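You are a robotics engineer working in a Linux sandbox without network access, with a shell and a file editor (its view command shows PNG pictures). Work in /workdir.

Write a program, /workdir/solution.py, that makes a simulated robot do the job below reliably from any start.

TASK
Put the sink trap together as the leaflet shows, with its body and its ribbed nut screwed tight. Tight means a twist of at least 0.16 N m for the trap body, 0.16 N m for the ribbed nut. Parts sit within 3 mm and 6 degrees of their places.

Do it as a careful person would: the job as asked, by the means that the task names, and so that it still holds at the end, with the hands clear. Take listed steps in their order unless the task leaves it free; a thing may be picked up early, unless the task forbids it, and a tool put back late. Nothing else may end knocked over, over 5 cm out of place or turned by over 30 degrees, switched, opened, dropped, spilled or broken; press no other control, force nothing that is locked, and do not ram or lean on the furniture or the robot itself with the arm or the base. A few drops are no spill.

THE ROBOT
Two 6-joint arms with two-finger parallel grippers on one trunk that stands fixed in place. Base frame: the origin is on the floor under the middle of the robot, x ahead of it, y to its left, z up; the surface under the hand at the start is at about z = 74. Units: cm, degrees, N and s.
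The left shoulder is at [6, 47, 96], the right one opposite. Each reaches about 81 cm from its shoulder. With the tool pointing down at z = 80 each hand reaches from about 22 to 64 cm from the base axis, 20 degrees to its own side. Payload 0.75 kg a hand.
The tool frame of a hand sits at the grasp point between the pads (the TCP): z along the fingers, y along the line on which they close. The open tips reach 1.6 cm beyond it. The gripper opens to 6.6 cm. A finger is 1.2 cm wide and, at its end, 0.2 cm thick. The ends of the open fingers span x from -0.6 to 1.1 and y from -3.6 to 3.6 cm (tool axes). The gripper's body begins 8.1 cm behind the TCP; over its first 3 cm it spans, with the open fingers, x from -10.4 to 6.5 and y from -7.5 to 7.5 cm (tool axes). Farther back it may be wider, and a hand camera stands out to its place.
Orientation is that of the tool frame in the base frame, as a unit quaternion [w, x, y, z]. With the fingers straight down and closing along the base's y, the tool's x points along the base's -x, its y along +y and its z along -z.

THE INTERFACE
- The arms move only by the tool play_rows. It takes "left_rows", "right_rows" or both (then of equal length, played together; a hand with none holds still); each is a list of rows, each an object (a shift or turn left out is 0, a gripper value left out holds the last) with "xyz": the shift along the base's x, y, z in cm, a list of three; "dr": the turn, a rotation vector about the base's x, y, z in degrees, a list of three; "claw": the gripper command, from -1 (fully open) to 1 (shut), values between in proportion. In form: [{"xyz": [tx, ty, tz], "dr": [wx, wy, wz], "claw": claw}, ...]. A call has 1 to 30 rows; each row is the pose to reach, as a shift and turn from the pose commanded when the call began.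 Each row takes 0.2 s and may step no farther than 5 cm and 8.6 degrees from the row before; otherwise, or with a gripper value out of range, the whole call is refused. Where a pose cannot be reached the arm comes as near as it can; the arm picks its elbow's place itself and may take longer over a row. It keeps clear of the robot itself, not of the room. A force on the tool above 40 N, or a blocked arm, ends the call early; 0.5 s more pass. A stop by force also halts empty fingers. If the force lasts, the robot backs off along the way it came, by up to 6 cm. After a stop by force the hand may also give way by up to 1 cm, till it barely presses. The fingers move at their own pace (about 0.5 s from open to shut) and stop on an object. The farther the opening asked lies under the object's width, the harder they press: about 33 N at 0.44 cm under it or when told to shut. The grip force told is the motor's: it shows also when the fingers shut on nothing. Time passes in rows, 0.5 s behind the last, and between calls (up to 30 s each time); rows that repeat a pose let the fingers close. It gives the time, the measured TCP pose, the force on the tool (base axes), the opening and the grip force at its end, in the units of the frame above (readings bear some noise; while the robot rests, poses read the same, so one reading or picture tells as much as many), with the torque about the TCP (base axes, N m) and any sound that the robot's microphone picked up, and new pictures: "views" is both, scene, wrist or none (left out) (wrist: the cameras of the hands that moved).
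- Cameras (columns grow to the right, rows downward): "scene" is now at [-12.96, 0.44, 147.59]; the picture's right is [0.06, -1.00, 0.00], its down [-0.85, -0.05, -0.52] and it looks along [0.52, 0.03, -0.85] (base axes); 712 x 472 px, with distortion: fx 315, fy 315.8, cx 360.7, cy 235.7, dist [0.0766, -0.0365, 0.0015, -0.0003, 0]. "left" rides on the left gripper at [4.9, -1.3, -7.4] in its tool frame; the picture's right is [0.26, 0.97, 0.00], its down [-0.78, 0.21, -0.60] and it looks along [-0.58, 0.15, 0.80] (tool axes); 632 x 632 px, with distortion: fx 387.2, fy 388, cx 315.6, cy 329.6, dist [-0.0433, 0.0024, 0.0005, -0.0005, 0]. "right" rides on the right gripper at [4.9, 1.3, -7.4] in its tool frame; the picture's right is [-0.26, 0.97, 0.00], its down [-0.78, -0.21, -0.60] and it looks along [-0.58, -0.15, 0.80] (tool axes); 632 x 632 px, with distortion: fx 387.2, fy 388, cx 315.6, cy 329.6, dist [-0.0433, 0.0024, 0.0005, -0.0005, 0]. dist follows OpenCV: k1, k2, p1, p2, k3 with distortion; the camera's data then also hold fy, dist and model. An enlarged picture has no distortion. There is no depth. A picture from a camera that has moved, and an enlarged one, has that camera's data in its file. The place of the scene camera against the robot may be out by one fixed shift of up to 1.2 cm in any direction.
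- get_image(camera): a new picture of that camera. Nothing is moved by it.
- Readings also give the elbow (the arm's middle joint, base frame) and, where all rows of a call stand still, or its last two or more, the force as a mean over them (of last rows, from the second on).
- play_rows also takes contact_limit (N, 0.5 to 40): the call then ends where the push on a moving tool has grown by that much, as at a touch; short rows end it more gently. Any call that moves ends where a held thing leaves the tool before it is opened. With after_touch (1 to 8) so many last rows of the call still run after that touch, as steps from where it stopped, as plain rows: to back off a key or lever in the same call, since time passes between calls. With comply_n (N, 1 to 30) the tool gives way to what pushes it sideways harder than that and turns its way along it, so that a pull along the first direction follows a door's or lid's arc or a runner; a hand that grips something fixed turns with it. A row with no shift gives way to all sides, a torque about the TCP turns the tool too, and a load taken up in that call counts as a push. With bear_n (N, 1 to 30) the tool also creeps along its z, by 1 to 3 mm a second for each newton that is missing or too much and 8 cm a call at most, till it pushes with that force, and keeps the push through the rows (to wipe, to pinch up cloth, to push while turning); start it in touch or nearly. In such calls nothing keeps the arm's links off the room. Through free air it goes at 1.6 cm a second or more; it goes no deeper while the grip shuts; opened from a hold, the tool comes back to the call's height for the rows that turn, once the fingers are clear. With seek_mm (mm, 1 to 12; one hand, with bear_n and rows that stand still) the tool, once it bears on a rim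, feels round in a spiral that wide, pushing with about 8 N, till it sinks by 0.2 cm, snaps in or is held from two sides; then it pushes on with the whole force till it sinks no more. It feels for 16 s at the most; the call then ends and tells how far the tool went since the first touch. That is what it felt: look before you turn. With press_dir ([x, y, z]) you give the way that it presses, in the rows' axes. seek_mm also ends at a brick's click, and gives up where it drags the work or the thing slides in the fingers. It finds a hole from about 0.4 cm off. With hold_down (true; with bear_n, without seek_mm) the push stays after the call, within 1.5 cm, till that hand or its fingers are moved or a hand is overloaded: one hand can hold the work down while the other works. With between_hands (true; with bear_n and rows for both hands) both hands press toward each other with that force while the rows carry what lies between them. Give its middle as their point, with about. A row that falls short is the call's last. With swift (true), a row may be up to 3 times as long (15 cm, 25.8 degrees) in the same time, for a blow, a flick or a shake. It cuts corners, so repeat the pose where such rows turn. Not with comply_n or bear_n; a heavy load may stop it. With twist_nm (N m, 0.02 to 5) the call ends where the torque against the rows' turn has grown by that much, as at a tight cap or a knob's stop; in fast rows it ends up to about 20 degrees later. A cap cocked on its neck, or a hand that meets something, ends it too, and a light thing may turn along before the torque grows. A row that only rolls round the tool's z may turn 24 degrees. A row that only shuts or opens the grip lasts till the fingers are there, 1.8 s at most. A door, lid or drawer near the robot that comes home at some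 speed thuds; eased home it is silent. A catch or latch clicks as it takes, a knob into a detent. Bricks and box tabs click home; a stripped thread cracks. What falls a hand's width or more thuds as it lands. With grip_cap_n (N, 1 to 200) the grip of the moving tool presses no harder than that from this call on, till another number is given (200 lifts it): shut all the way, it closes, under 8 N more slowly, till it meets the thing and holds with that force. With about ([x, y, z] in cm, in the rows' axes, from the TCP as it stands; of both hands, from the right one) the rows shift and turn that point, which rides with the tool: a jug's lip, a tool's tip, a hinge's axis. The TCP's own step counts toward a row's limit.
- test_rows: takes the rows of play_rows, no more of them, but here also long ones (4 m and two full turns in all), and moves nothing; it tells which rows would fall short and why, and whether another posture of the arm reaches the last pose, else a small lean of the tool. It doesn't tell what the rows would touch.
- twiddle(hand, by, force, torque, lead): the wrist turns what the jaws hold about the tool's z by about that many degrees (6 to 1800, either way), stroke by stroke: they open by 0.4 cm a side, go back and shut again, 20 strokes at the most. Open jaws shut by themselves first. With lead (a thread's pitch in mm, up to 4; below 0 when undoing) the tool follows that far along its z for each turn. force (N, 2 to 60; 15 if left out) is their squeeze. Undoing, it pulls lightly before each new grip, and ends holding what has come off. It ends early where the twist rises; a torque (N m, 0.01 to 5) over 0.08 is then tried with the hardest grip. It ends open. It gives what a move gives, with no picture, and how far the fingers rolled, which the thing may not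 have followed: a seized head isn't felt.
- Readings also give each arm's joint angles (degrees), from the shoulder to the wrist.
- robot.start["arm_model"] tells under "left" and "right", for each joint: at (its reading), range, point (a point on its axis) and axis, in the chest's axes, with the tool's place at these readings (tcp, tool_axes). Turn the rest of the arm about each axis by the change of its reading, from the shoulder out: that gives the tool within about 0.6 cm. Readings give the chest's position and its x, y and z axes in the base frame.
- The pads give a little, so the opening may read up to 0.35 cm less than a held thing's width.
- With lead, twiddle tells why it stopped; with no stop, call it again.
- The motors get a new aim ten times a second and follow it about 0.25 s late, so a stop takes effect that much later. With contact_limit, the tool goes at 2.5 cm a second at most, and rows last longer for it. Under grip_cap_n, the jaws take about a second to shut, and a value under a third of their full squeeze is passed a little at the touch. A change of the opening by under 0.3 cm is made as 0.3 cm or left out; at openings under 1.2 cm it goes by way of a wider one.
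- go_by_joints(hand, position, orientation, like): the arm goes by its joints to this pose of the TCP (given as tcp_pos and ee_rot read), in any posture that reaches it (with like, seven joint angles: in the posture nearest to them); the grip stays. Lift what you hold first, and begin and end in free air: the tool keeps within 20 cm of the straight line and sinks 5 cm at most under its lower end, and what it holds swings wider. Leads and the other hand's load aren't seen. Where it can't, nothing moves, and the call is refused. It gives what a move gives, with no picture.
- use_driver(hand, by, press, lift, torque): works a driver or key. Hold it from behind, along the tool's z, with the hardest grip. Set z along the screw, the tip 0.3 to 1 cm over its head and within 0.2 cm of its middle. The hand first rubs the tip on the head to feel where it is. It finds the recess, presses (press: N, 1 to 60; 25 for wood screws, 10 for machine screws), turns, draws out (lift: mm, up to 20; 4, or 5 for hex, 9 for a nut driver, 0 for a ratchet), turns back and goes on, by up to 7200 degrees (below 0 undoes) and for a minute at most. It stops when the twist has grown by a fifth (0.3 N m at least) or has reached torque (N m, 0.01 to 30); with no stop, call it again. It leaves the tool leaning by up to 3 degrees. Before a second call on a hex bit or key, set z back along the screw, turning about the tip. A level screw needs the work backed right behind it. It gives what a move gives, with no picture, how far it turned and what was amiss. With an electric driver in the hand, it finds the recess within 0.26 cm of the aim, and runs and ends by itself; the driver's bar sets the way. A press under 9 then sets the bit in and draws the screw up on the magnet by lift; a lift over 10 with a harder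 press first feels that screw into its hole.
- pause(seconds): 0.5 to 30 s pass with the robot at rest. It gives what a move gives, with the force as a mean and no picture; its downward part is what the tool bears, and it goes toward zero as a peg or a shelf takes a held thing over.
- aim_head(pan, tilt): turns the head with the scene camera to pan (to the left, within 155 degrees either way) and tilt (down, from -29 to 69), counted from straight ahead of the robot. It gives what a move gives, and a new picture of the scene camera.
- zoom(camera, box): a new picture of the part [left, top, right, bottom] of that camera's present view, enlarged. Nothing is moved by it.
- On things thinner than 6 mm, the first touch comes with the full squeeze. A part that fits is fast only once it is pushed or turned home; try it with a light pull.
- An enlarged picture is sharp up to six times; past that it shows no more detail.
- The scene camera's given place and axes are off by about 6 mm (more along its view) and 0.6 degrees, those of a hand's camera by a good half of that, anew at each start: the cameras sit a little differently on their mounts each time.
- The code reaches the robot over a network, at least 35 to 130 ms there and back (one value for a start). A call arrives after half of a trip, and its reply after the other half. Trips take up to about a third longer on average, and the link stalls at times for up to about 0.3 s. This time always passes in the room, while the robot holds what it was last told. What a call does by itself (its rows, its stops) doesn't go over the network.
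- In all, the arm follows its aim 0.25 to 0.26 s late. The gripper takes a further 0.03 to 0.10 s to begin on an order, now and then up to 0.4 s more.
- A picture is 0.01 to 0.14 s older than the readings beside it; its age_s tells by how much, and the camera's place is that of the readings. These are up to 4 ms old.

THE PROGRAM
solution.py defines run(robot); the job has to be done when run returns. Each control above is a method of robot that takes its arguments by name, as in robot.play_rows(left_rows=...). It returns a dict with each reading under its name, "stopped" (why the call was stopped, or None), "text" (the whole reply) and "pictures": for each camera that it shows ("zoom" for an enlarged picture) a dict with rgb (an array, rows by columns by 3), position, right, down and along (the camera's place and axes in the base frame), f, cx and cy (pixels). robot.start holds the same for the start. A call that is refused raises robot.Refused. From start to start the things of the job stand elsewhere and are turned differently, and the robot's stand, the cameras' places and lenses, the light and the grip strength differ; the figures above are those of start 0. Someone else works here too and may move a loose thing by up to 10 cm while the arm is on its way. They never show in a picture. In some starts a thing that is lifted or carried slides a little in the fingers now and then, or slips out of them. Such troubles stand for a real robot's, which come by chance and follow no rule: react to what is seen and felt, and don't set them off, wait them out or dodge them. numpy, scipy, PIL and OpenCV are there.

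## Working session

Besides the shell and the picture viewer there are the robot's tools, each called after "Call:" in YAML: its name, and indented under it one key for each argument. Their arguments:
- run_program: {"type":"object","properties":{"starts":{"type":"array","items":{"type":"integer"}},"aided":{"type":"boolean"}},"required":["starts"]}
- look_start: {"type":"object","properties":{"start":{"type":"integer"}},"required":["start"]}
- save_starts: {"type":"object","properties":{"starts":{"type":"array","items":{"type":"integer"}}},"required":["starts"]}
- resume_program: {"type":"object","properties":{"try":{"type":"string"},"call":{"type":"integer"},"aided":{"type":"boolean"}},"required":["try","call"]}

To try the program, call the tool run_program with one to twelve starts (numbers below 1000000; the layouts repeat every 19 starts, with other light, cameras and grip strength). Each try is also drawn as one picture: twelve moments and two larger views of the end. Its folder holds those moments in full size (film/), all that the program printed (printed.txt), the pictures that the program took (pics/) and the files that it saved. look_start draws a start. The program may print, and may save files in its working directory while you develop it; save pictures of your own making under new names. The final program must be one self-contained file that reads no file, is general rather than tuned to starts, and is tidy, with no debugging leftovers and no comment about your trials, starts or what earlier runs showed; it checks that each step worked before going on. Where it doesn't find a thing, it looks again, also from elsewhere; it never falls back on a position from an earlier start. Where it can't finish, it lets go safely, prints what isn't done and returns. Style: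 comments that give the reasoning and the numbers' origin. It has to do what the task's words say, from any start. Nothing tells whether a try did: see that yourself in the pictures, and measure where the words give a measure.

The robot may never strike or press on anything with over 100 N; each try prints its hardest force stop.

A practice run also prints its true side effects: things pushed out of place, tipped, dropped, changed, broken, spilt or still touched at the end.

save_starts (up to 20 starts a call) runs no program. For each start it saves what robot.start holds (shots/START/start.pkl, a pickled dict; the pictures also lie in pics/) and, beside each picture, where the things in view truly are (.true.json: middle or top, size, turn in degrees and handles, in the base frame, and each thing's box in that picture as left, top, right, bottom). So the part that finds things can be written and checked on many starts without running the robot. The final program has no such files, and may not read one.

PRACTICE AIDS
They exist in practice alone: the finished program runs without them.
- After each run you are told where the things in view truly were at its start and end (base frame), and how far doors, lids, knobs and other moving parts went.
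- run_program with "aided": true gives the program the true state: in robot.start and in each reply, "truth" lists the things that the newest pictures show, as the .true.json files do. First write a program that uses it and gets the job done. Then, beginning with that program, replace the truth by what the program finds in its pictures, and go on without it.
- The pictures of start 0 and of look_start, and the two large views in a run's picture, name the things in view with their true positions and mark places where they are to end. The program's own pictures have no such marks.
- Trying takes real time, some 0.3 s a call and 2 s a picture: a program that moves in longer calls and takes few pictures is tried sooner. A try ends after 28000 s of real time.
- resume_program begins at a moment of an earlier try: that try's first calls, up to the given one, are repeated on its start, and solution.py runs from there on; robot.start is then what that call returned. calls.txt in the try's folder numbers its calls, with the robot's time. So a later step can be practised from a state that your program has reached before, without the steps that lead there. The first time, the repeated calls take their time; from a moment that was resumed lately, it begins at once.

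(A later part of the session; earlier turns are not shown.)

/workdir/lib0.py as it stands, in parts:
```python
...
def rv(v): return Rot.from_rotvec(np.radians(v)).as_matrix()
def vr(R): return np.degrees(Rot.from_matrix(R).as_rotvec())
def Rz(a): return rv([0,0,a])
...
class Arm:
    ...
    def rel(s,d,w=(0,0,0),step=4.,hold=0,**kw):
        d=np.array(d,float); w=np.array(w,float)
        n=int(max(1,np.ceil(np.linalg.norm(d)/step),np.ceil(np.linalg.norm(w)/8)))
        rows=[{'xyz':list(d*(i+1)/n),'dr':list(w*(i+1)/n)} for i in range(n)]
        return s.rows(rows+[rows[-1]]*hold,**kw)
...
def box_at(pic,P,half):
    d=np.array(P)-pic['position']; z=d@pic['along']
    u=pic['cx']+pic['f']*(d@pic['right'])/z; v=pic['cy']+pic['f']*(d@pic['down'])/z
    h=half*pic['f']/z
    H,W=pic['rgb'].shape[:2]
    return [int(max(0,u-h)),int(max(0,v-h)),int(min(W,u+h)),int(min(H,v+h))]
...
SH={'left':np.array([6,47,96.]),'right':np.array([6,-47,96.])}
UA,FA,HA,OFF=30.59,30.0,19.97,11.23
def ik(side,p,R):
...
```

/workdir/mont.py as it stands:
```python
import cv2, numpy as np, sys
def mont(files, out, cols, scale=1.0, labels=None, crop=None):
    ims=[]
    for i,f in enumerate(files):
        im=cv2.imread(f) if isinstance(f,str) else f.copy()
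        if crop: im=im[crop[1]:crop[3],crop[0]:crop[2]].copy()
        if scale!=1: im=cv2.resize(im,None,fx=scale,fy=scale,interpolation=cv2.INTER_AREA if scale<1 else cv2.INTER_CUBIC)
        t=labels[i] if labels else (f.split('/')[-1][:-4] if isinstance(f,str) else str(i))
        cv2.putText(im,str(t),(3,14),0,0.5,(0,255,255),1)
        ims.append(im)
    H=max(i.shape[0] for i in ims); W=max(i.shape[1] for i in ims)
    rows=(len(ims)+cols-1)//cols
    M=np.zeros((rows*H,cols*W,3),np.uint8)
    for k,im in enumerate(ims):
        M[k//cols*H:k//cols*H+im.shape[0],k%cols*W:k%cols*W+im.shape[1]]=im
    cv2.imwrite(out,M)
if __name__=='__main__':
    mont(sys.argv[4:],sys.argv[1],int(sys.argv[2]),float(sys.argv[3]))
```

View /workdir/v/m1.png

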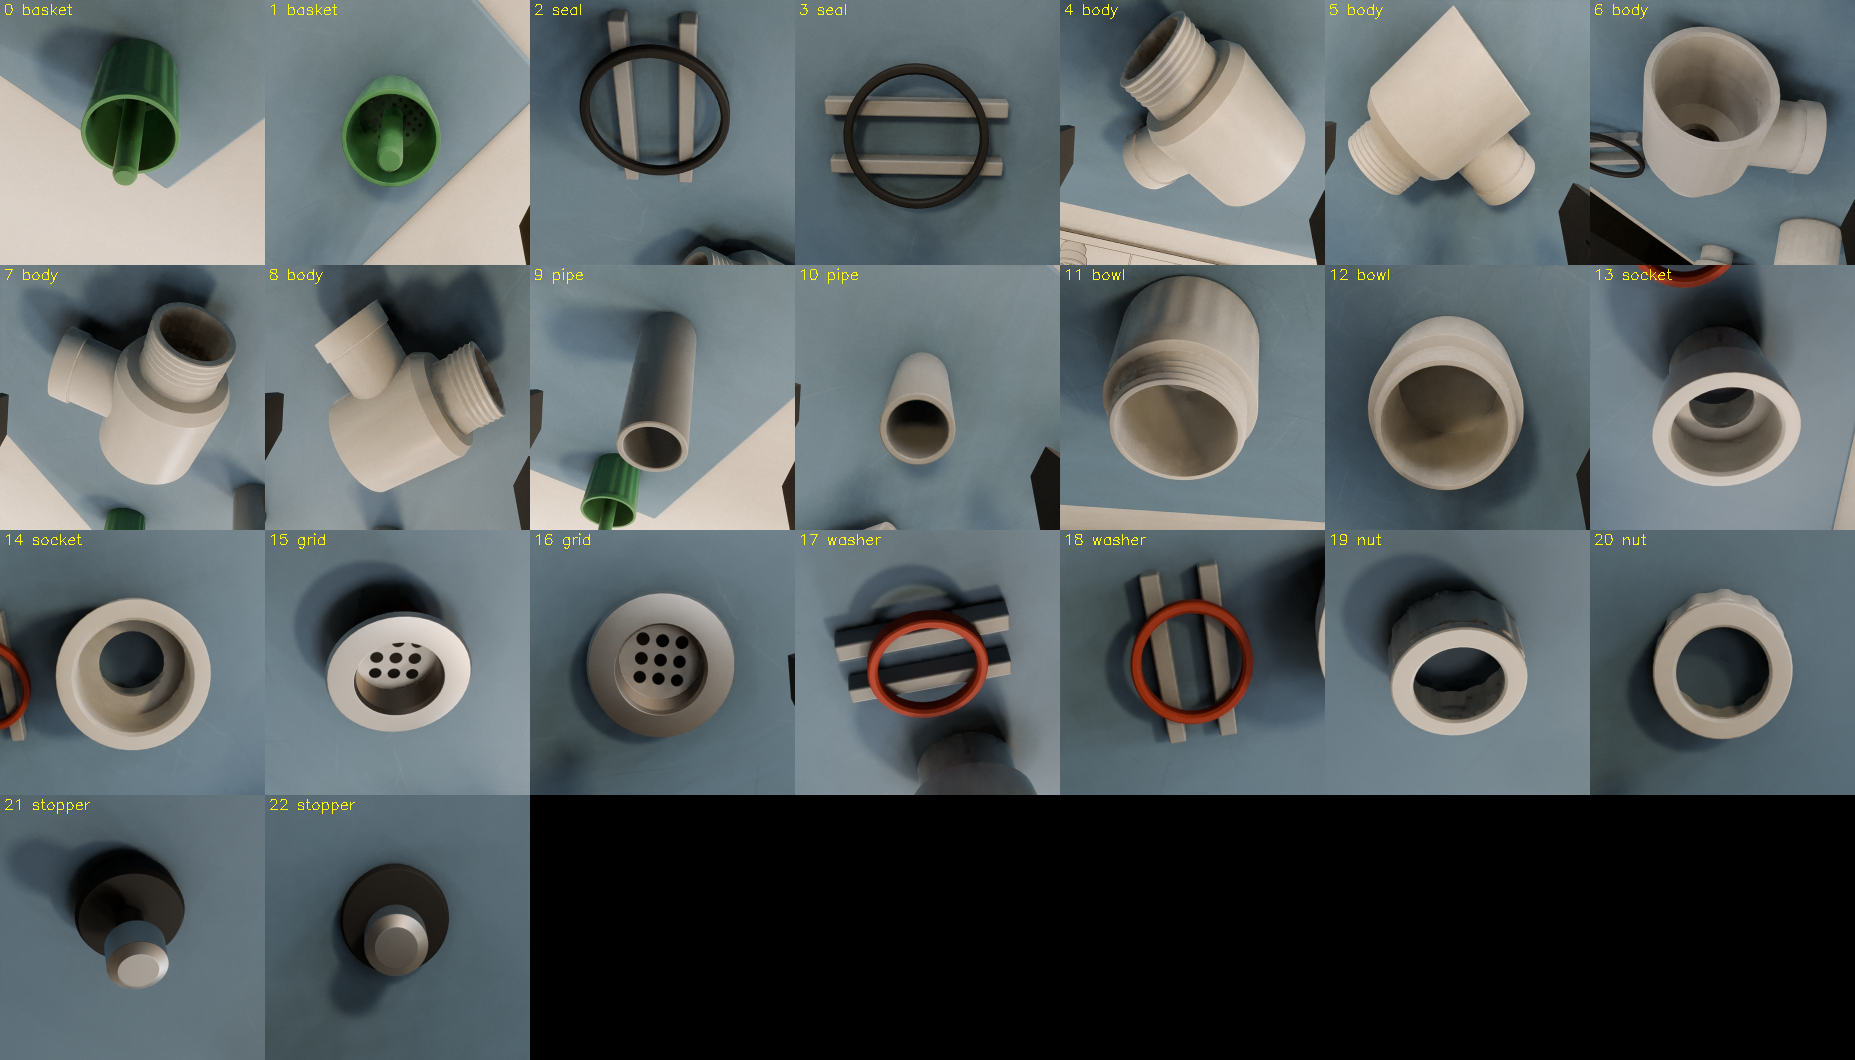

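```bash
cd /workdir; mkdir -p src; cat > src/a_geom.py <<'EOF'
import cv2
import numpy as np
from scipy.spatial.transform import Rotation

# ------------------------------------------------------------------------------------------
# Geometry.  Lengths are in cm, angles in degrees, poses are 4 x 4 matrices in the base frame.
# ------------------------------------------------------------------------------------------
UP = np.array([0.0, 0.0, 1.0])
DOWN = np.diag([-1.0, 1.0, -1.0])       # the tool's axes with the fingers straight down


def turn(vector):
    """The rotation matrix of a rotation vector in degrees."""
    return cv2.Rodrigues(np.radians(np.array(vector, float)))[0]


def turn_of(matrix):
    """The rotation vector, in degrees, of a rotation matrix."""
    return np.degrees(Rotation.from_matrix(matrix).as_rotvec())


def yaw(angle):
    return turn([0, 0, angle])


def pitch(angle):
    return turn([0, angle, 0])


def pose(place=(0, 0, 0), axes=None):
    result = np.eye(4)
    result[:3, 3] = place
    if axes is not None:
        result[:3, :3] = axes
    return result


def inverse(frame):
    return pose(-frame[:3, :3].T @ frame[:3, 3], frame[:3, :3].T)


def apply(frame, points):
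    return np.asarray(points, float) @ frame[:3, :3].T + frame[:3, 3]


def about(point, vector, shift=(0, 0, 0)):
    """The motion that turns about a point and then shifts."""
    axes = turn(vector)
    return pose(np.asarray(point) - axes @ point + shift, axes)


def length(vector):
    return float(np.linalg.norm(vector))


def unit(vector):
    return np.asarray(vector, float) / max(length(vector), 1e-12)


def swing(start, end):
    """The shortest rotation vector that takes one direction into another."""
    normal = np.cross(start, end)
    return unit(normal) * np.degrees(np.arctan2(length(normal), np.dot(start, end)))


def lean(frame):
    """By how many degrees a frame's z leans from the vertical."""
    return length(swing(frame[:3, 2], UP))


def bearing(vector):
    return float(np.degrees(np.arctan2(vector[1], vector[0])))


def heading(angle):
    return np.array([np.cos(np.radians(angle)), np.sin(np.radians(angle)), 0.0])


def wrap(angle):
    return (angle + 180.0) % 360.0 - 180.0
EOF
cat > src/c_vision.py <<'EOF'


# ------------------------------------------------------------------------------------------
# Seeing: the outlines of known shapes are fitted to the edges of pictures.
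# ------------------------------------------------------------------------------------------
class View:
    """One picture, its camera and its edges."""

    def __init__(self, picture):
        self.rgb = np.ascontiguousarray(picture["rgb"])
        self.height, self.width = self.rgb.shape[:2]
        axes = np.array([picture["right"], picture["down"], picture["along"]], float).T
        self.read = pose(picture["position"], Rotation.from_matrix(axes).as_matrix())
        self.pose = self.read.copy()
        self.focal = np.array([picture["f"], picture.get("fy") or picture["f"]], float)
        self.centre = np.array([picture["cx"], picture["cy"]], float)
        self.dist = np.array(picture.get("dist", np.zeros(5)), float)
        self.blind = None                   # a mask of what the robot's own fingers cover
        self._edges = {}

    @property
    def place(self):
        return self.pose[:3, 3]

    def project(self, points):
        local = (np.atleast_2d(points) - self.place) @ self.pose[:3, :3]
        x, y = (local[:, :2] / np.maximum(local[:, 2:], 0.3)).T
        k1, k2, p1, p2, k3 = self.dist
        r2 = np.minimum(x * x + y * y, 2.5)     # the lens model folds back far outside the picture
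        radial = 1 + r2 * (k1 + r2 * (k2 + r2 * k3))
        bent = np.stack([x * radial + 2 * p1 * x * y + p2 * (r2 + 2 * x * x),
                         y * radial + p1 * (r2 + 2 * y * y) + 2 * p2 * x * y], 1)
        return bent * self.focal + self.centre

    def rays(self, pixels):
        flat = (np.atleast_2d(pixels) - self.centre) / self.focal
        flat = cv2.undistortPoints(flat.reshape(-1, 1, 2), np.eye(3), self.dist).reshape(-1, 2)
        return np.c_[flat, np.ones(len(flat))] @ self.pose[:3, :3].T

    def on_level(self, pixels, level):
        rays = self.rays(pixels)
        return self.place + rays * ((level - self.place[2]) / rays[:, 2:])

    def scale(self, point):
        """Pixels per cm at a point."""
        return self.focal[0] / max((point - self.place) @ self.pose[:3, 2], 1.0)

    def shows(self, pixels, margin=3):
        inside = np.all((pixels > margin) & (pixels < [self.width - 1 - margin,
                                                       self.height - 1 - margin]), 1)
        if self.blind is not None:
            columns, rows = pixels[inside].astype(int).T
            inside[inside] = ~self.blind[rows, columns]
        return inside

    def edges(self, shrink=1):
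        """The colour gradient's tensor (xx, xy, yy), in units of the picture's own grain."""
        if shrink not in self._edges:
            # The logarithm makes an edge in the shade count like one in the light.
            image = np.log(self.rgb.astype(np.float32) + 30)
            if shrink > 1:
                image = cv2.GaussianBlur(image, (0, 0), 0.4 * shrink)[::shrink, ::shrink]
            image = cv2.GaussianBlur(image, (0, 0), 0.9)
            dx, dy = cv2.Sobel(image, -1, 1, 0, scale=1 / 8), cv2.Sobel(image, -1, 0, 1, scale=1 / 8)
            tensor = np.stack([(dx * dx).mean(2), (dx * dy).mean(2), (dy * dy).mean(2)], 2)
            grain = max(3.0 * np.sqrt(np.median(tensor[..., 0] + tensor[..., 2])), 0.012)
            self._edges[shrink] = tensor / np.float32(grain ** 2)
        return self._edges[shrink]


def edge_strength(tensor, nx, ny):
    """The gradient across a line with this normal, less what runs along it (clutter has both)."""
    xx, xy, yy = tensor[..., 0], tensor[..., 1], tensor[..., 2]
    across = np.maximum(nx * nx * xx + 2 * nx * ny * xy + ny * ny * yy, 0)
    return np.maximum(np.sqrt(across) - 1.5 * np.sqrt(np.maximum(xx + yy - across, 0)), 0)


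def saturate(strength):
    return strength ** 2 / (strength ** 2 + 1)


class Thing:
    """A shape at a pose, with how far off that pose may be (cm, degrees of lean, of spin)."""

    def __init__(self, shape, at, off=(1.0, 5.0, 5.0), members=()):
        self.pose = at.copy()
        self.off = off
        self.members = [(shape, np.eye(4))] + list(members)     # shapes that move as one
        self.shape = shape
        self.match = 0.0
        self.seen = 0.0

    @property
    def middle(self):
        return apply(self.pose, self.shape.middle)

    def solids(self):
        return [(solid, self.pose @ at @ solid.frame) for shape, at in self.members
                for solid in shape.solids]

    def outline(self, view, others=(), spacing=7.0):
        """Visible edge points: in space, in the picture, their normals there, their weights."""
        step = max(spacing / view.scale(self.middle), 0.08)
        solids = self.solids()
        found = []
        for solid, at in solids:
            points, tangents, weights = solid.edges(apply(inverse(at), view.place), step)
            found.append((apply(at, points), tangents @ at[:3, :3].T, weights))
        points, tangents, weights = (np.concatenate(column) for column in zip(*found))
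        keep = view.shows(view.project(points)) & ((points - view.place) @ view.pose[:3, 2] > 1)
        for solid, at in solids + [s for other in others if other is not self for s in other.solids()]:
            back = inverse(at)
            keep[keep] = ~solid.hides(apply(back, view.place), apply(back, points[keep]))
        points, tangents, weights = points[keep], tangents[keep], weights[keep]
        pixels = view.project(points)
        along = view.project(points + 0.01 * tangents) - pixels
        size = np.maximum(np.linalg.norm(along, axis=1), 1e-9)
        normals = np.stack([-along[:, 1], along[:, 0]], 1) / size[:, None]
        # Points that crowd in the picture, where an edge runs away from the camera, count less.
        weights = weights * np.minimum(size / (0.01 * view.scale(self.middle)), 1.0) * step
        return points, pixels, normals, weights


def nearest_edges(view, pixels, normals, reach):
    """For each point the offset along its normal to the likeliest edge, and how clear that is."""
    shrink = 1 if reach < 7 else 2 if reach < 16 else 4
    half = int(np.ceil(2.2 * reach / shrink)) + 1
    offsets = np.arange(-half, half + 1, dtype=np.float32)
    tensor = 0
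    for slide in (-1.5, 0, 1.5):        # three parallel probes average out the grain
        start = pixels / shrink + slide * normals[:, ::-1] * [1, -1]
        grid = (start[:, None] + offsets[None, :, None] * normals[:, None]).astype(np.float32)
        tensor = tensor + cv2.remap(view.edges(shrink), grid, None, cv2.INTER_LINEAR) / 3
    strength = edge_strength(tensor, normals[:, :1], normals[:, 1:])
    before, here, after = strength[:, :-2], strength[:, 1:-1], strength[:, 2:]
    fine = np.clip(0.5 * (before - after) / np.minimum(before - 2 * here + after, -1e-6), -0.5, 0.5)
    where = (offsets[1:-1] + fine) * shrink
    merit = ((here >= before) & (here > after)) * saturate(here) * np.exp(-0.5 * (where / reach) ** 2)
    best = np.argmax(merit * (1 + here) ** 0.25, 1)
    rows = np.arange(len(best))
    return where[rows, best], merit[rows, best]


def slide_search(view, thing, others, reach, count=3):
    """The best shifts across the view, up to reach cm, that lay the outline on edges."""
    scale = view.scale(thing.middle)
    shrink = int(max(1, round(scale * 0.07)))       # 0.7 mm a pixel resolves the thinnest rims
    _, pixels, normals, weights = thing.outline(view, others, spacing=4.0 * shrink)
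    if len(pixels) < 8:
        return []
    span = int(np.ceil(reach * scale / shrink))
    key = ("layers", shrink, span)
    if key not in view._edges:
        layers = []
        for angle in np.arange(12) * np.pi / 12:
            layer = saturate(edge_strength(view.edges(shrink), np.cos(angle), np.sin(angle)))
            layers.append(np.pad(cv2.GaussianBlur(layer.astype(np.float32), (0, 0), 0.8), span + 1))
        view._edges[key] = layers
    layers = view._edges[key]
    bins = np.round(np.arctan2(normals[:, 1], normals[:, 0]) / (np.pi / 12)).astype(int) % 12
    total = np.zeros((2 * span + 1, 2 * span + 1), np.float32)
    for (u, v), k, weight in zip(np.round(pixels / shrink).astype(int) + 1, bins, weights):
        total += np.float32(weight) * layers[k][v:v + 2 * span + 1, u:u + 2 * span + 1]
    total /= weights.sum()
    peaks = np.argwhere(total >= cv2.dilate(total, np.ones((5, 5))))
    peaks = sorted(peaks, key=lambda peak: -total[tuple(peak)])[:count]
    middle = view.project(thing.middle)[0]
    distance = length(thing.middle - view.place)
    result = []
    for row, column in peaks:
        ray = unit(view.rays(middle + np.array([column - span, row - span]) * shrink)[0])
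        # The view is turned, not shifted, onto the edges: that keeps the outline's shape.
        result.append((float(total[row, column]),
                       about(view.place, swing((thing.middle - view.place) / distance, ray))))
    return result


def settle(views, things, others=(), reaches=(0.2, 0.12, 0.07, 0.04, 0.03), expected=None):
    """Gauss-Newton steps that pull the things' outlines onto the edges within reach (cm)."""
    everything = list(things) + list(others)
    for thing, prior in zip(things, expected or [thing.pose.copy() for thing in things]):
        for reach in reaches:
            middle = thing.middle
            rows, misses, weights = [], [], []
            for view in views:
                points, pixels, normals, weight = thing.outline(view, everything)
                if len(points) < 6:
                    continue
                scale = view.scale(middle)
                miss, merit = nearest_edges(view, pixels, normals, max(reach * scale, 1.0))
                slope = np.stack([((view.project(points + 0.01 * axis) - pixels) * normals).sum(1)
                                  for axis in np.eye(3)], 1) / 0.01
                # An edge is good to about 0.1 mm plus half a pixel, anew along each cm of outline.
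                noise = 0.01 * scale + 0.5
                rows.append(np.c_[slope, np.radians(np.cross(points - middle, slope))] / noise)
                misses.append(miss / noise)
                weights.append(weight * merit)
            if not rows:
                break
            rows, misses, weights = map(np.concatenate, (rows, misses, weights))
            axis = thing.pose[:3, 2]
            spin = np.outer(axis, axis)
            stiffness = np.zeros((6, 6))
            stiffness[:3, :3] = np.diag(np.ones(3) / np.square(thing.off[0]))
            stiffness[3:, 3:] = (np.eye(3) - spin) / thing.off[1] ** 2 + spin / thing.off[2] ** 2
            drift = np.r_[apply(prior, thing.shape.middle) - middle,
                          turn_of(prior[:3, :3] @ thing.pose[:3, :3].T)]
            step, robust = np.zeros(6), weights
            for width in (4.0, 2.0, 1.2, 1.2):
                normal = rows.T @ (rows * robust[:, None]) + stiffness
                step = np.linalg.solve(normal, rows.T @ (robust * misses) + stiffness @ drift)
                robust = weights / (1 + ((misses - rows @ step) / (width * max(1, reach / 0.05))) ** 2)
            thing.pose = about(middle, step[3:], step[:3]) @ thing.pose
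            thing.spread = np.linalg.inv(normal)
    for thing in things:
        grade(views, thing, everything)


def grade(views, thing, others=()):
    """The share of a thing's visible outline that lies on edges, and that outline's length."""
    hit = total = 0.0
    for view in views:
        _, pixels, normals, weights = thing.outline(view, others)
        if len(pixels):
            reach = 0.02 * view.scale(thing.middle) + 0.7
            hit += weights @ nearest_edges(view, pixels, normals, reach)[1]
            total += weights.sum()
    thing.match, thing.seen = hit / max(total, 1e-9), total
    return thing.match


def locate(view, thing, others=(), reach=1.5, guesses=None, tries=3):
    """Find a thing near where it is expected: slide each guess over the view, settle the best."""
    prior = thing.pose.copy()
    if guesses is None:
        sight = unit(thing.middle - view.place)
        guesses = [pose(sight * d) @ prior for d in np.array([0, -0.5, 0.5]) * min(reach, 1.5)]
    found = []
    for guess in guesses:
        thing.pose = guess
        found += [(merit, move @ guess) for merit, move in slide_search(view, thing, others, reach)]
    best = (0.0, 0.0, prior)
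    for _, start in sorted(found, key=lambda entry: -entry[0])[:tries]:
        thing.pose = start
        settle([view], [thing], others, expected=[prior])
        if thing.match > best[0]:
            best = (thing.match, thing.seen, thing.pose)
    thing.match, thing.seen, thing.pose = best
    return thing.match
EOF
cat > src/b_shapes.py <<'EOF'


# ------------------------------------------------------------------------------------------
# The parts.  Each is made of turned solids, given by their section (radius, height).
# ------------------------------------------------------------------------------------------
class Lathe:
    """A solid of revolution about its z; the section runs anticlockwise round the material."""

    def __init__(self, section, frame=None, faint=()):
        self.frame = np.eye(4) if frame is None else frame
        self.start = np.array(section, float)
        self.end = np.roll(self.start, -1, 0)
        along = self.end - self.start
        self.normal = along[:, ::-1] * [1, -1] / np.linalg.norm(along, axis=1)[:, None]
        self.faint = faint          # corners that show no line unless they are the silhouette
        self.radius, (self.low, self.high) = self.start[:, 0].max(), np.sort(self.start[:, 1])[[0, -1]]

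    def edges(self, eye, step):
        """Points, tangents and weights of the rims and silhouettes as seen from eye."""
        away, side = np.hypot(eye[0], eye[1]), np.arctan2(eye[1], eye[0])
        points, tangents, weights = [], [], []
        self.index = []
        for i, ((r, z), (r2, z2), normal) in enumerate(zip(self.start, self.end, self.normal)):
            if r > 0.05:
                angle = side + np.linspace(0, 2 * np.pi, int(2 * np.pi * r / step) + 8, endpoint=False)
                facing = [n[0] * (away * np.cos(angle - side) - r) + n[1] * (eye[2] - z) > 0
                          for n in (self.normal[i - 1], normal)]
                sharp = self.normal[i - 1] @ normal < 0.9 and i not in self.faint
                weight = np.where(facing[0] ^ facing[1], 1.0, 0.6 * (facing[0] & sharp))
                angle, weight = angle[weight > 0], weight[weight > 0]
                cos, sin = np.cos(angle), np.sin(angle)
                points.append(np.stack([r * cos, r * sin, np.full(len(cos), z)], 1))
                tangents.append(np.stack([-sin, cos, 0 * cos], 1))
                weights.append(weight)
            if normal[0] > 0.2:
                cos = (r - normal[1] * (eye[2] - z) / normal[0]) / max(away, 1e-6)
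                size = np.hypot(r2 - r, z2 - z)
                count = int(round(size / step))
                for angle in (side + np.arccos(cos) * np.array([-1, 1]) if abs(cos) < 1 and count else ()):
                    a, b = (np.array([q * np.cos(angle), q * np.sin(angle), h]) for q, h in ((r, z), (r2, z2)))
                    points.append(a + (np.arange(count)[:, None] + 0.5) / count * (b - a))
                    tangents.append(np.tile((b - a) / size, (count, 1)))
                    weights.append(np.ones(count))
        return np.concatenate(points), np.concatenate(tangents), np.concatenate(weights)

    def hides(self, eye, points):
        """Which points have this solid between themselves and the eye."""
        ray = eye - points
        ray /= np.linalg.norm(ray, axis=1)[:, None]
        # The solid is taken 0.1 mm thinner, so that it doesn't hide its own silhouette.
        (r0, z0), (r1, z1) = (self.start - 0.01 * self.normal).T, (self.end - 0.01 * self.normal).T
        p2 = (points[:, :2] ** 2).sum(1)[:, None]
        pd = (points[:, :2] * ray[:, :2]).sum(1)[:, None]
        d2 = (ray[:, :2] ** 2).sum(1)[:, None]
        pz, dz = points[:, 2:], ray[:, 2:]
        flat = np.abs(z1 - z0) < 1e-6
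        with np.errstate(all="ignore"):
            t = (z0[flat] - pz) / dz
            radius = np.sqrt(p2 + 2 * t * pd + t * t * d2)
            hidden = ((t > 0.04) & ((radius - r0[flat]) * (radius - r1[flat]) < 0)).any(1)
            r0, z0, r1, z1 = r0[~flat], z0[~flat], r1[~flat], z1[~flat]
            slope = (r1 - r0) / (z1 - z0)
            here, grows = r0 + slope * (pz - z0), slope * dz
            a, b, c = d2 - grows ** 2, pd - here * grows, p2 - here ** 2
            root = np.sqrt(b * b - a * c)
            for t in ((-b - root) / a, (-b + root) / a):
                z = pz + t * dz
                hidden |= ((t > 0.04) & ((z - z0) * (z - z1) < 0)).any(1)
        return hidden


class Shape:
    def __init__(self, name, *solids):
        self.name, self.solids = name, solids
        self.radius, self.height = solids[0].radius, solids[0].high
        self.middle = np.array([0, 0, self.height / 2])
EOF
cat > prof.py <<'EOF'
PROF=dict(
bowl=[(0,0),(2.8,0),(2.88,.15),(2.88,4.0),(2.42,4.0),(2.42,4.6),(2.5,4.65),(2.5,5.45),(2.4,5.6),(2.22,5.6),(2.22,.3),(0,.3)],
basket=[(0,0),(1.8,0),(2.1,4.2),(1.9,4.2),(1.6,.2),(.5,.2),(.5,6.7),(.4,6.8),(0,6.8)],
seal=[(2.6,0),(2.8,0),(2.9,.12),(2.9,.28),(2.8,.4),(2.6,.4),(2.52,.28),(2.52,.12)],
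body=[(2.6,0),(2.9,0),(2.9,5.0),(2.5,5.6),(1.9,5.6),(1.9,6.5),(2.0,6.55),(2.0,7.9),(1.9,8.0),(1.65,8.0),(1.65,5.0),(2.6,5.0)],
outlet=[(1.3,2.3),(1.6,2.3),(1.6,5.1),(1.75,5.1),(1.75,5.9),(1.3,5.9)],
pipe=[(1.3,0),(1.6,0),(1.6,8.4),(1.5,8.5),(1.3,8.5)],
washer=[(1.7,0),(1.87,0),(1.95,.1),(1.95,.5),(1.87,.6),(1.7,.6),(1.63,.5),(1.63,.1)],
nut=[(2.1,0),(2.45,0),(2.45,1.9),(2.4,2.2),(1.7,2.2),(1.7,1.9),(2.1,1.9)],
socket=[(1.65,0),(2.0,0),(2.0,1.8),(2.5,2.0),(2.8,4.0),(2.2,4.0),(2.05,3.85),(2.05,2.2),(1.3,2.2),(1.3,1.8),(1.65,1.8)],
grid=[(0,0),(2.0,0),(2.0,1.5),(3.0,1.5),(3.0,1.65),(1.9,1.8),(1.75,1.65),(1.75,.3),(0,.3)],
stopper=[(0,0),(1.55,0),(1.7,.8),(1.6,.9),(.4,.9),(.4,2.1),(.9,2.1),(.9,3.1),(.6,3.3),(0,3.3)],
)
OUTZ=3.2
EOF
cat > dev.py <<'EOF'
import pickle,glob,json,sys,time
for f in ['a_geom','b_shapes','c_vision']: exec(open(f'/workdir/src/{f}.py').read())
np.set_printoptions(precision=2,suppress=True,linewidth=200)
from mont import mont
def draw(view,things,others=(),im=None,rot=False):
    im=view.rgb[:,:,::-1].copy() if im is None else im
    for t in things:
        _,px,n,w=t.outline(view,list(things)+list(others))
        if not len(px): continue
        m=nearest_edges(view,px,n,0.02*view.scale(t.middle)+0.7)[1]
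        for p,k in zip(px,m): cv2.circle(im,(int(p[0]*16),int(p[1]*16)),20,(0,255,0) if k>.4 else (0,0,255),-1,cv2.LINE_AA,4)
    return im
def loadpic(f):
    d=json.load(open(f[:-4]+'.json')); d['rgb']=cv2.imread(f)[:,:,::-1].copy(); return d
EOF
cat > t1.py <<'EOF'
from dev import *
from prof import *
def shape(n,P=PROF,oz=OUTZ):
    if n=='body': return Shape(n,Lathe(P[n]),Lathe(P['outlet'],pose([0,0,oz],pitch(90))))
    return Shape(n,Lathe(P[n]))
def truepose(n,T):
    t=T[n]; c=np.array(t['centre'])
    if n!='body': return pose([c[0],c[1],t['foot_top_z'][0]])
    A=yaw(t['yaw'])@turn([90,0,0])@yaw(-12)
    return pose(c-A@[1.45,0,4],A)
if __name__=='__main__':
    LOG,PICS=pickle.load(open('runs/005_start17/data.pkl','rb'))
    ims=[];out=[]
    for i,p in enumerate(PICS):
        v=View(p['zoom']); n=p['name']; P0=truepose(n,p['truth'])
        th=Thing(shape(n),P0,(1,4,10)); t0=time.time()
        locate(v,th,reach=2.5)
        print(i,n,round(th.match,2),th.middle-apply(P0,th.shape.middle),swing(P0[:3,2],th.pose[:3,2]),round(time.time()-t0,2))
        ims.append(draw(v,[th])); out.append(th.pose)
    pickle.dump(out,open('poses.pkl','wb'))
    mont(ims,'v/m1.png',6,0.52)
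EOF
python3 t1.py
```

```text
0 basket 0.69 [-0.36 -0.41 -0.08] [-2.46  1.83  0.  ] 0.12
1 basket 0.74 [-0.29 -0.13  0.16] [ 0.05 -0.07  0.  ] 0.1
2 seal 0.82 [-0.81 -0.33 -0.05] [-1.12  1.04  0.  ] 0.11
3 seal 0.82 [-0.48 -0.25  0.06] [-1.94 -0.18  0.  ] 0.11
4 body 0.53 [-0.67 -0.45 -0.1 ] [ 0.62 -0.4   2.23] 0.15
5 body 0.56 [-0.46 -0.2   0.01] [-1.08  0.7   1.13] 0.13
6 body 0.48 [0.31 0.1  0.2 ] [-0.52  0.34  1.66] 0.13
7 body 0.5 [-0.57 -0.44 -0.59] [ 0.04 -0.03  0.82] 0.14
8 body 0.49 [-0.36 -0.5  -0.37] [ 0.52 -0.34  0.33] 0.13
9 pipe 0.75 [-0.55 -0.49 -0.13] [-1.16 -0.23  0.  ] 0.09
10 pipe 0.77 [-0.31 -0.25 -0.09] [-0.98 -0.67  0.  ] 0.09
11 bowl 0.6 [-0.54 -0.4  -0.2 ] [-1.13  1.14  0.  ] 0.12
12 bowl 0.57 [-0.45 -0.22 -0.12] [-0.71 -0.02  0.  ] 0.12
13 socket 0.66 [ 0.02  0.39 -0.44] [-0.43  0.3   0.  ] 0.11
14 socket 0.72 [ 0.08 -0.05 -0.47] [-0.8  -1.29  0.  ] 0.11
15 grid 0.6 [ 0.21  0.58 -0.67] [ 0.86  0.43 -0.  ] 0.1
16 grid 0.8 [ 0.23 -0.19 -0.87] [-1.19  0.49  0.  ] 0.1
17 washer 0.89 [ 0.05  0.22 -0.21] [-0.08  0.37  0.  ] 0.1
18 washer 0.82 [ 0.03 -0.04 -0.28] [-0.45 -1.14  0.  ] 0.1
19 nut 0.71 [ 0.1   0.14 -0.12] [-0.36  0.26  0.  ] 0.1
20 nut 0.7 [ 0.01 -0.07 -0.04] [ 0.17  1.49 -0.  ] 0.1
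21 stopper 0.69 [ 0.2   0.27 -0.34] [ 0.32  0.47 -0.  ] 0.1
22 stopper 0.89 [-0.   -0.12 -0.33] [-0.6   0.16  0.  ] 0.1
```

View /workdir/v/m1.png

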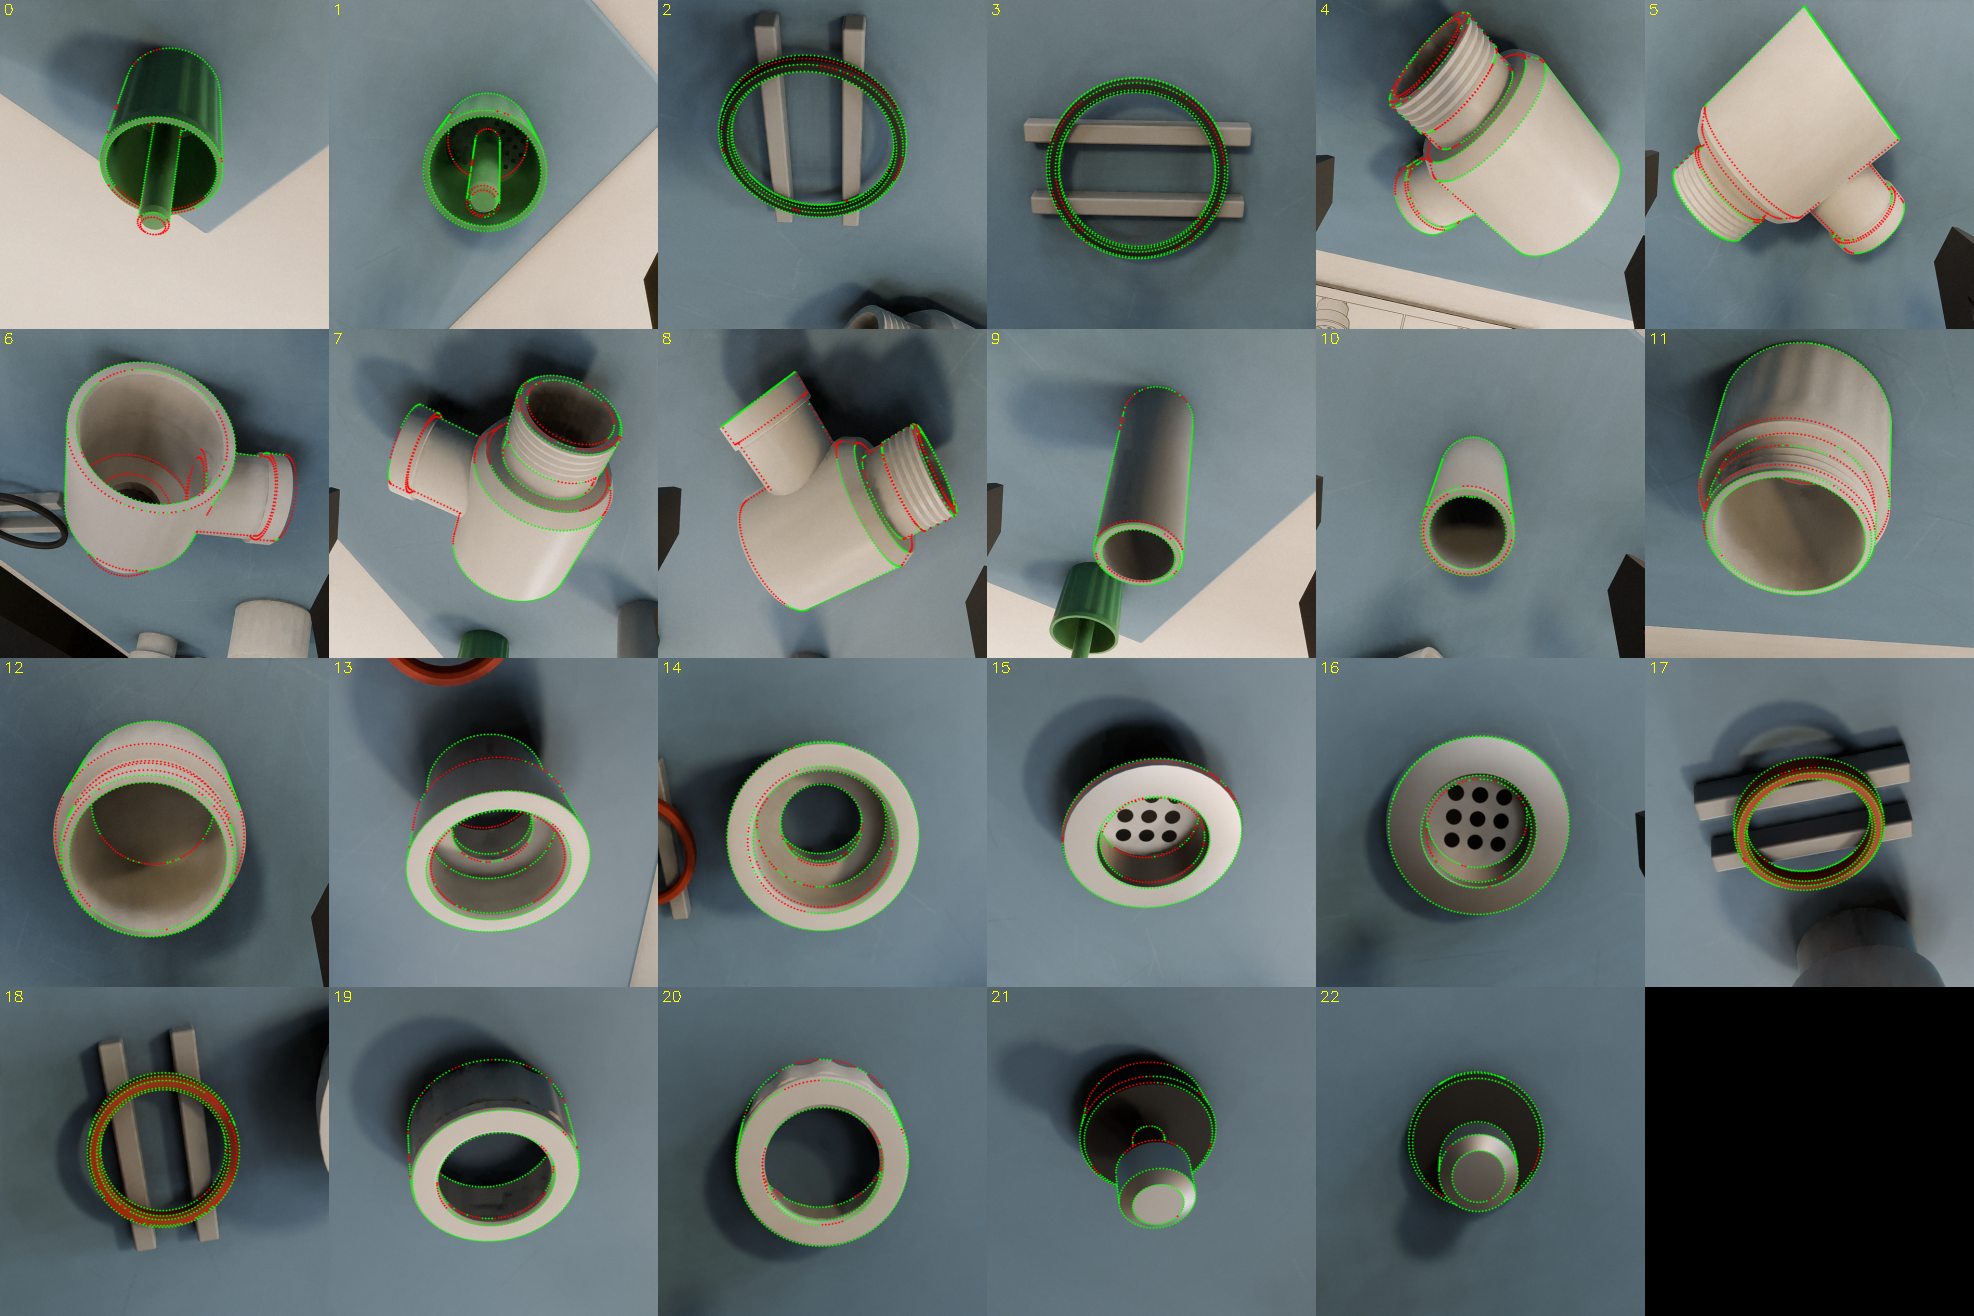

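```bash
cd /workdir; cat lib0.py > solution.py; cat >> solution.py <<'EOF'
LOG=[]
class CArm(Arm):
    def __init__(s,robot,side):
        super().__init__(robot,side); s.cp=s.p.copy(); s.cR=s.R.copy()
    def to(s,p,R,**kw):
        r=s.rel(np.array(p)-s.cp,vr(R@s.cR.T),**kw); s.cp=np.array(p,float); s.cR=R
        LOG.append(dict(side=s.side,cp=s.cp,cR=R,p=s.p,R=s.R,q=s.q,f=s.f,t=s.t,text=r['text'],stopped=r['stopped']))
        return r
def run(robot):
    T={t['name'].split()[-1]:t for t in robot.start['truth']}
    L=CArm(robot,'left'); R=CArm(robot,'right')
    L.to([30,30,100],DOWN); R.to([30,-30,100],DOWN)
    PICS=[];HAND=[]
    sc=robot.aim_head(pan=0,tilt=50)['pictures']['scene']
    p=np.array([30,-2,100.]); s=p-sc['position']; s[1]=0; s/=np.linalg.norm(s); z=np.array([0,-1.,0])
    L.to([30,5,100],rv([-45,0,0])@DOWN)
    for x in (s,np.cross(z,s)):
        Rm=np.array([x,np.cross(z,x),z]).T
        if x is not s and Rm[2,0]>0: Rm=Rm@Rz(180)
        print(ik('left',p,Rm))
        r=L.to(p,Rm,hold=2)
        HAND.append((LOG[-1],robot.zoom(camera='scene',box=box_at(sc,p+[0,9,0],14))['pictures']['zoom']))
        HAND.append((LOG[-1],robot.zoom(camera='scene',box=box_at(sc,p+[0,2,0],6))['pictures']['zoom']))
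    L.to([30,5,100],rv([-45,0,0])@DOWN);L.to([30,30,100],DOWN)
    for n in ['basket','seal','body','pipe','bowl','socket','grid','washer','nut','stopper']:
        c=np.array(T[n]['centre'])
        PICS.append(dict(name=n,side='scene',pic=sc,zoom=robot.zoom(camera='scene',box=box_at(sc,c,8))['pictures']['zoom'],truth=T))
        A=L if n in ['basket','seal','body','pipe','bowl'] else R
        if n=='socket': L.to([L.cp[0],L.cp[1],95],L.cR); L.to([30,30,100],DOWN)
        az0=np.degrees(np.arctan2(*(c-SH[A.side])[1::-1])); cnt=0; used=[]
        for el in (12,20,28):
          for az in az0+np.array([0,20,-20,40,-40,60,-60,80,-80,100,-100]):
            dist=17
            if any(abs(az-u)<50 for u in used) or cnt>=2: continue
            d=Rz(az)@np.array([np.cos(np.radians(el)),0,-np.sin(np.radians(el))])
            Rm=Rz(az)@rv([0,-(90-el-36),0])@DOWN
            p=c-dist*d-Rm@np.array([4.9,0,-7.4])
            t=ik(A.side,p,Rm)
            if t is None or np.linalg.norm(p-HA*Rm[:,2]-SH[A.side])>59.5 or t[4]>120 or abs(t[5])>170 or t[4]<12 or t[2]>150 or abs(t[3])>100 or (p-HA*Rm[:,2])[1]<-45 or (p-HA*Rm[:,2])[0]<20: continue
            pts=np.array([p+Rm@[x,y,z] for x,z in [(0,1.6),(2,-3),(6.5,-7),(6.5,-11),(2,-7)] for y in (-7,-3.5,0,3.5,7)])
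            if pts[:,2].min()<76: continue
            if any(((np.linalg.norm(pts[:,:2]-o['centre'][:2],axis=1)<max(o['size'][:2])/2+2.5)&(pts[:,2]<o['foot_top_z'][1]+1)).any() for k,o in T.items() if k not in ('board','leaflet')): continue
            A.to([A.cp[0],A.cp[1],max(A.cp[2],90)],A.cR); A.to([p[0],p[1],max(90,p[2])],Rm)
            r=A.to(p,Rm,hold=2,step=2,views='wrist'); pic=r['pictures'][A.side]
            z=robot.zoom(camera=A.side,box=box_at(pic,c,max(T[n]['size'])*.55+1.5))['pictures']['zoom']
            PICS.append(dict(name=n,side=A.side,pic=pic,zoom=z,log=LOG[-1],truth=T)); cnt+=1; used.append(az)
    pickle.dump((LOG,PICS,HAND),open('data.pkl','wb'))
EOF
```

```text
(no output)
```

Call:
run_program:
  starts: [13]
  aided: true

```text
start 13: the program ran to its end; ended at 120 s after 88 calls; force stops 0; side effects: none; picture: runs/006_start13/film.png
truly, at the start (base frame, cm): dirt basket middle [44.4, 20.1, 78.2], turned 1.0 degrees; trap seal middle [34.5, 11.5, 75.8], turned -90.0 degrees; inlet pipe middle [51.9, 5.1, 79.0], turned 87.0 degrees; pipe washer middle [34.5, -18.5, 75.9], turned -90.0 degrees; waste socket middle [38.2, -28.2, 76.8], turned 23.0 degrees; waste grid middle [45.7, -37.4, 75.7], turned 106.0 degrees; waste stopper middle [55.9, -29.8, 76.4], turned -95.0 degrees; trap body middle [48.1, 29.6, 77.4], turned 66.0 degrees; ribbed nut middle [38.8, -8.7, 75.9], turned 110.0 degrees; trap bowl middle [47.0, -3.5, 77.6], turned -90.0 degrees; prep board middle [43.0, -3.5, 74.8], turned -90.0 degrees; leaflet middle [70.6, -8.6, 87.3], turned -92.0 degrees
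truly, at the end (base frame, cm): dirt basket middle [45.4, 10.5, 78.2], turned -1.0 degrees; trap seal middle [34.5, 11.5, 75.8], turned -90.0 degrees; inlet pipe middle [51.9, 5.1, 79.0], turned 87.0 degrees; pipe washer middle [34.5, -18.5, 75.9], turned -90.0 degrees; waste socket middle [38.2, -28.2, 76.8], turned 23.0 degrees; waste grid middle [45.7, -37.4, 75.7], turned 106.0 degrees; waste stopper middle [55.9, -29.8, 76.4], turned -95.0 degrees; trap body middle [48.1, 29.6, 77.4], turned 66.0 degrees; ribbed nut middle [38.8, -8.7, 75.9], turned 110.0 degrees; trap bowl middle [47.0, -3.5, 77.6], turned -90.0 degrees; prep board middle [43.0, -3.5, 74.8], turned -90.0 degrees; leaflet middle [70.6, -8.6, 87.3], turned -92.0 degrees
[ -50.42   22.09  113.85 -131.     57.59 -171.05]
[ -50.42   22.09  113.85 -131.     57.59   98.95]
```

```bash
cd /workdir; D=$(ls -d runs/* | tail -1); python3 - <<EOF
from dev import *
LOG,PICS,HAND=pickle.load(open('$D/data.pkl','rb'))
mont([p['zoom']['rgb'][::-1,::-1,::-1] for p in PICS if p['side']!='scene'],'v/m1.png',5,0.6,labels=[f"{i} {p['name']}" for i,p in enumerate(PICS) if p['side']!='scene'])
ims=[]
for k,(l,z) in enumerate(HAND):
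    v=View(z); im=v.rgb[:,:,::-1].copy(); im=np.clip(255*(im/255.)**0.6,0,255).astype(np.uint8); F=pose(l['p'],l['R'])
    ax=1 if k<2 else 0; st=2 if k%2==0 else 1
    for a in range(-12,13,st):
        for zz in range(-22,3,st):
            P=np.zeros(3);P[ax]=a;P[2]=zz
            u=v.project(apply(F,P))[0]; cv2.circle(im,tuple(u.round().astype(int).tolist()),2 if a==0 or zz==0 else 1,(0,0,255) if a>=0 else (0,255,255),-1)
    ims.append(im)
mont(ims,'v/m2.png',2,1.3)
EOF
```

```text
(no output)
```

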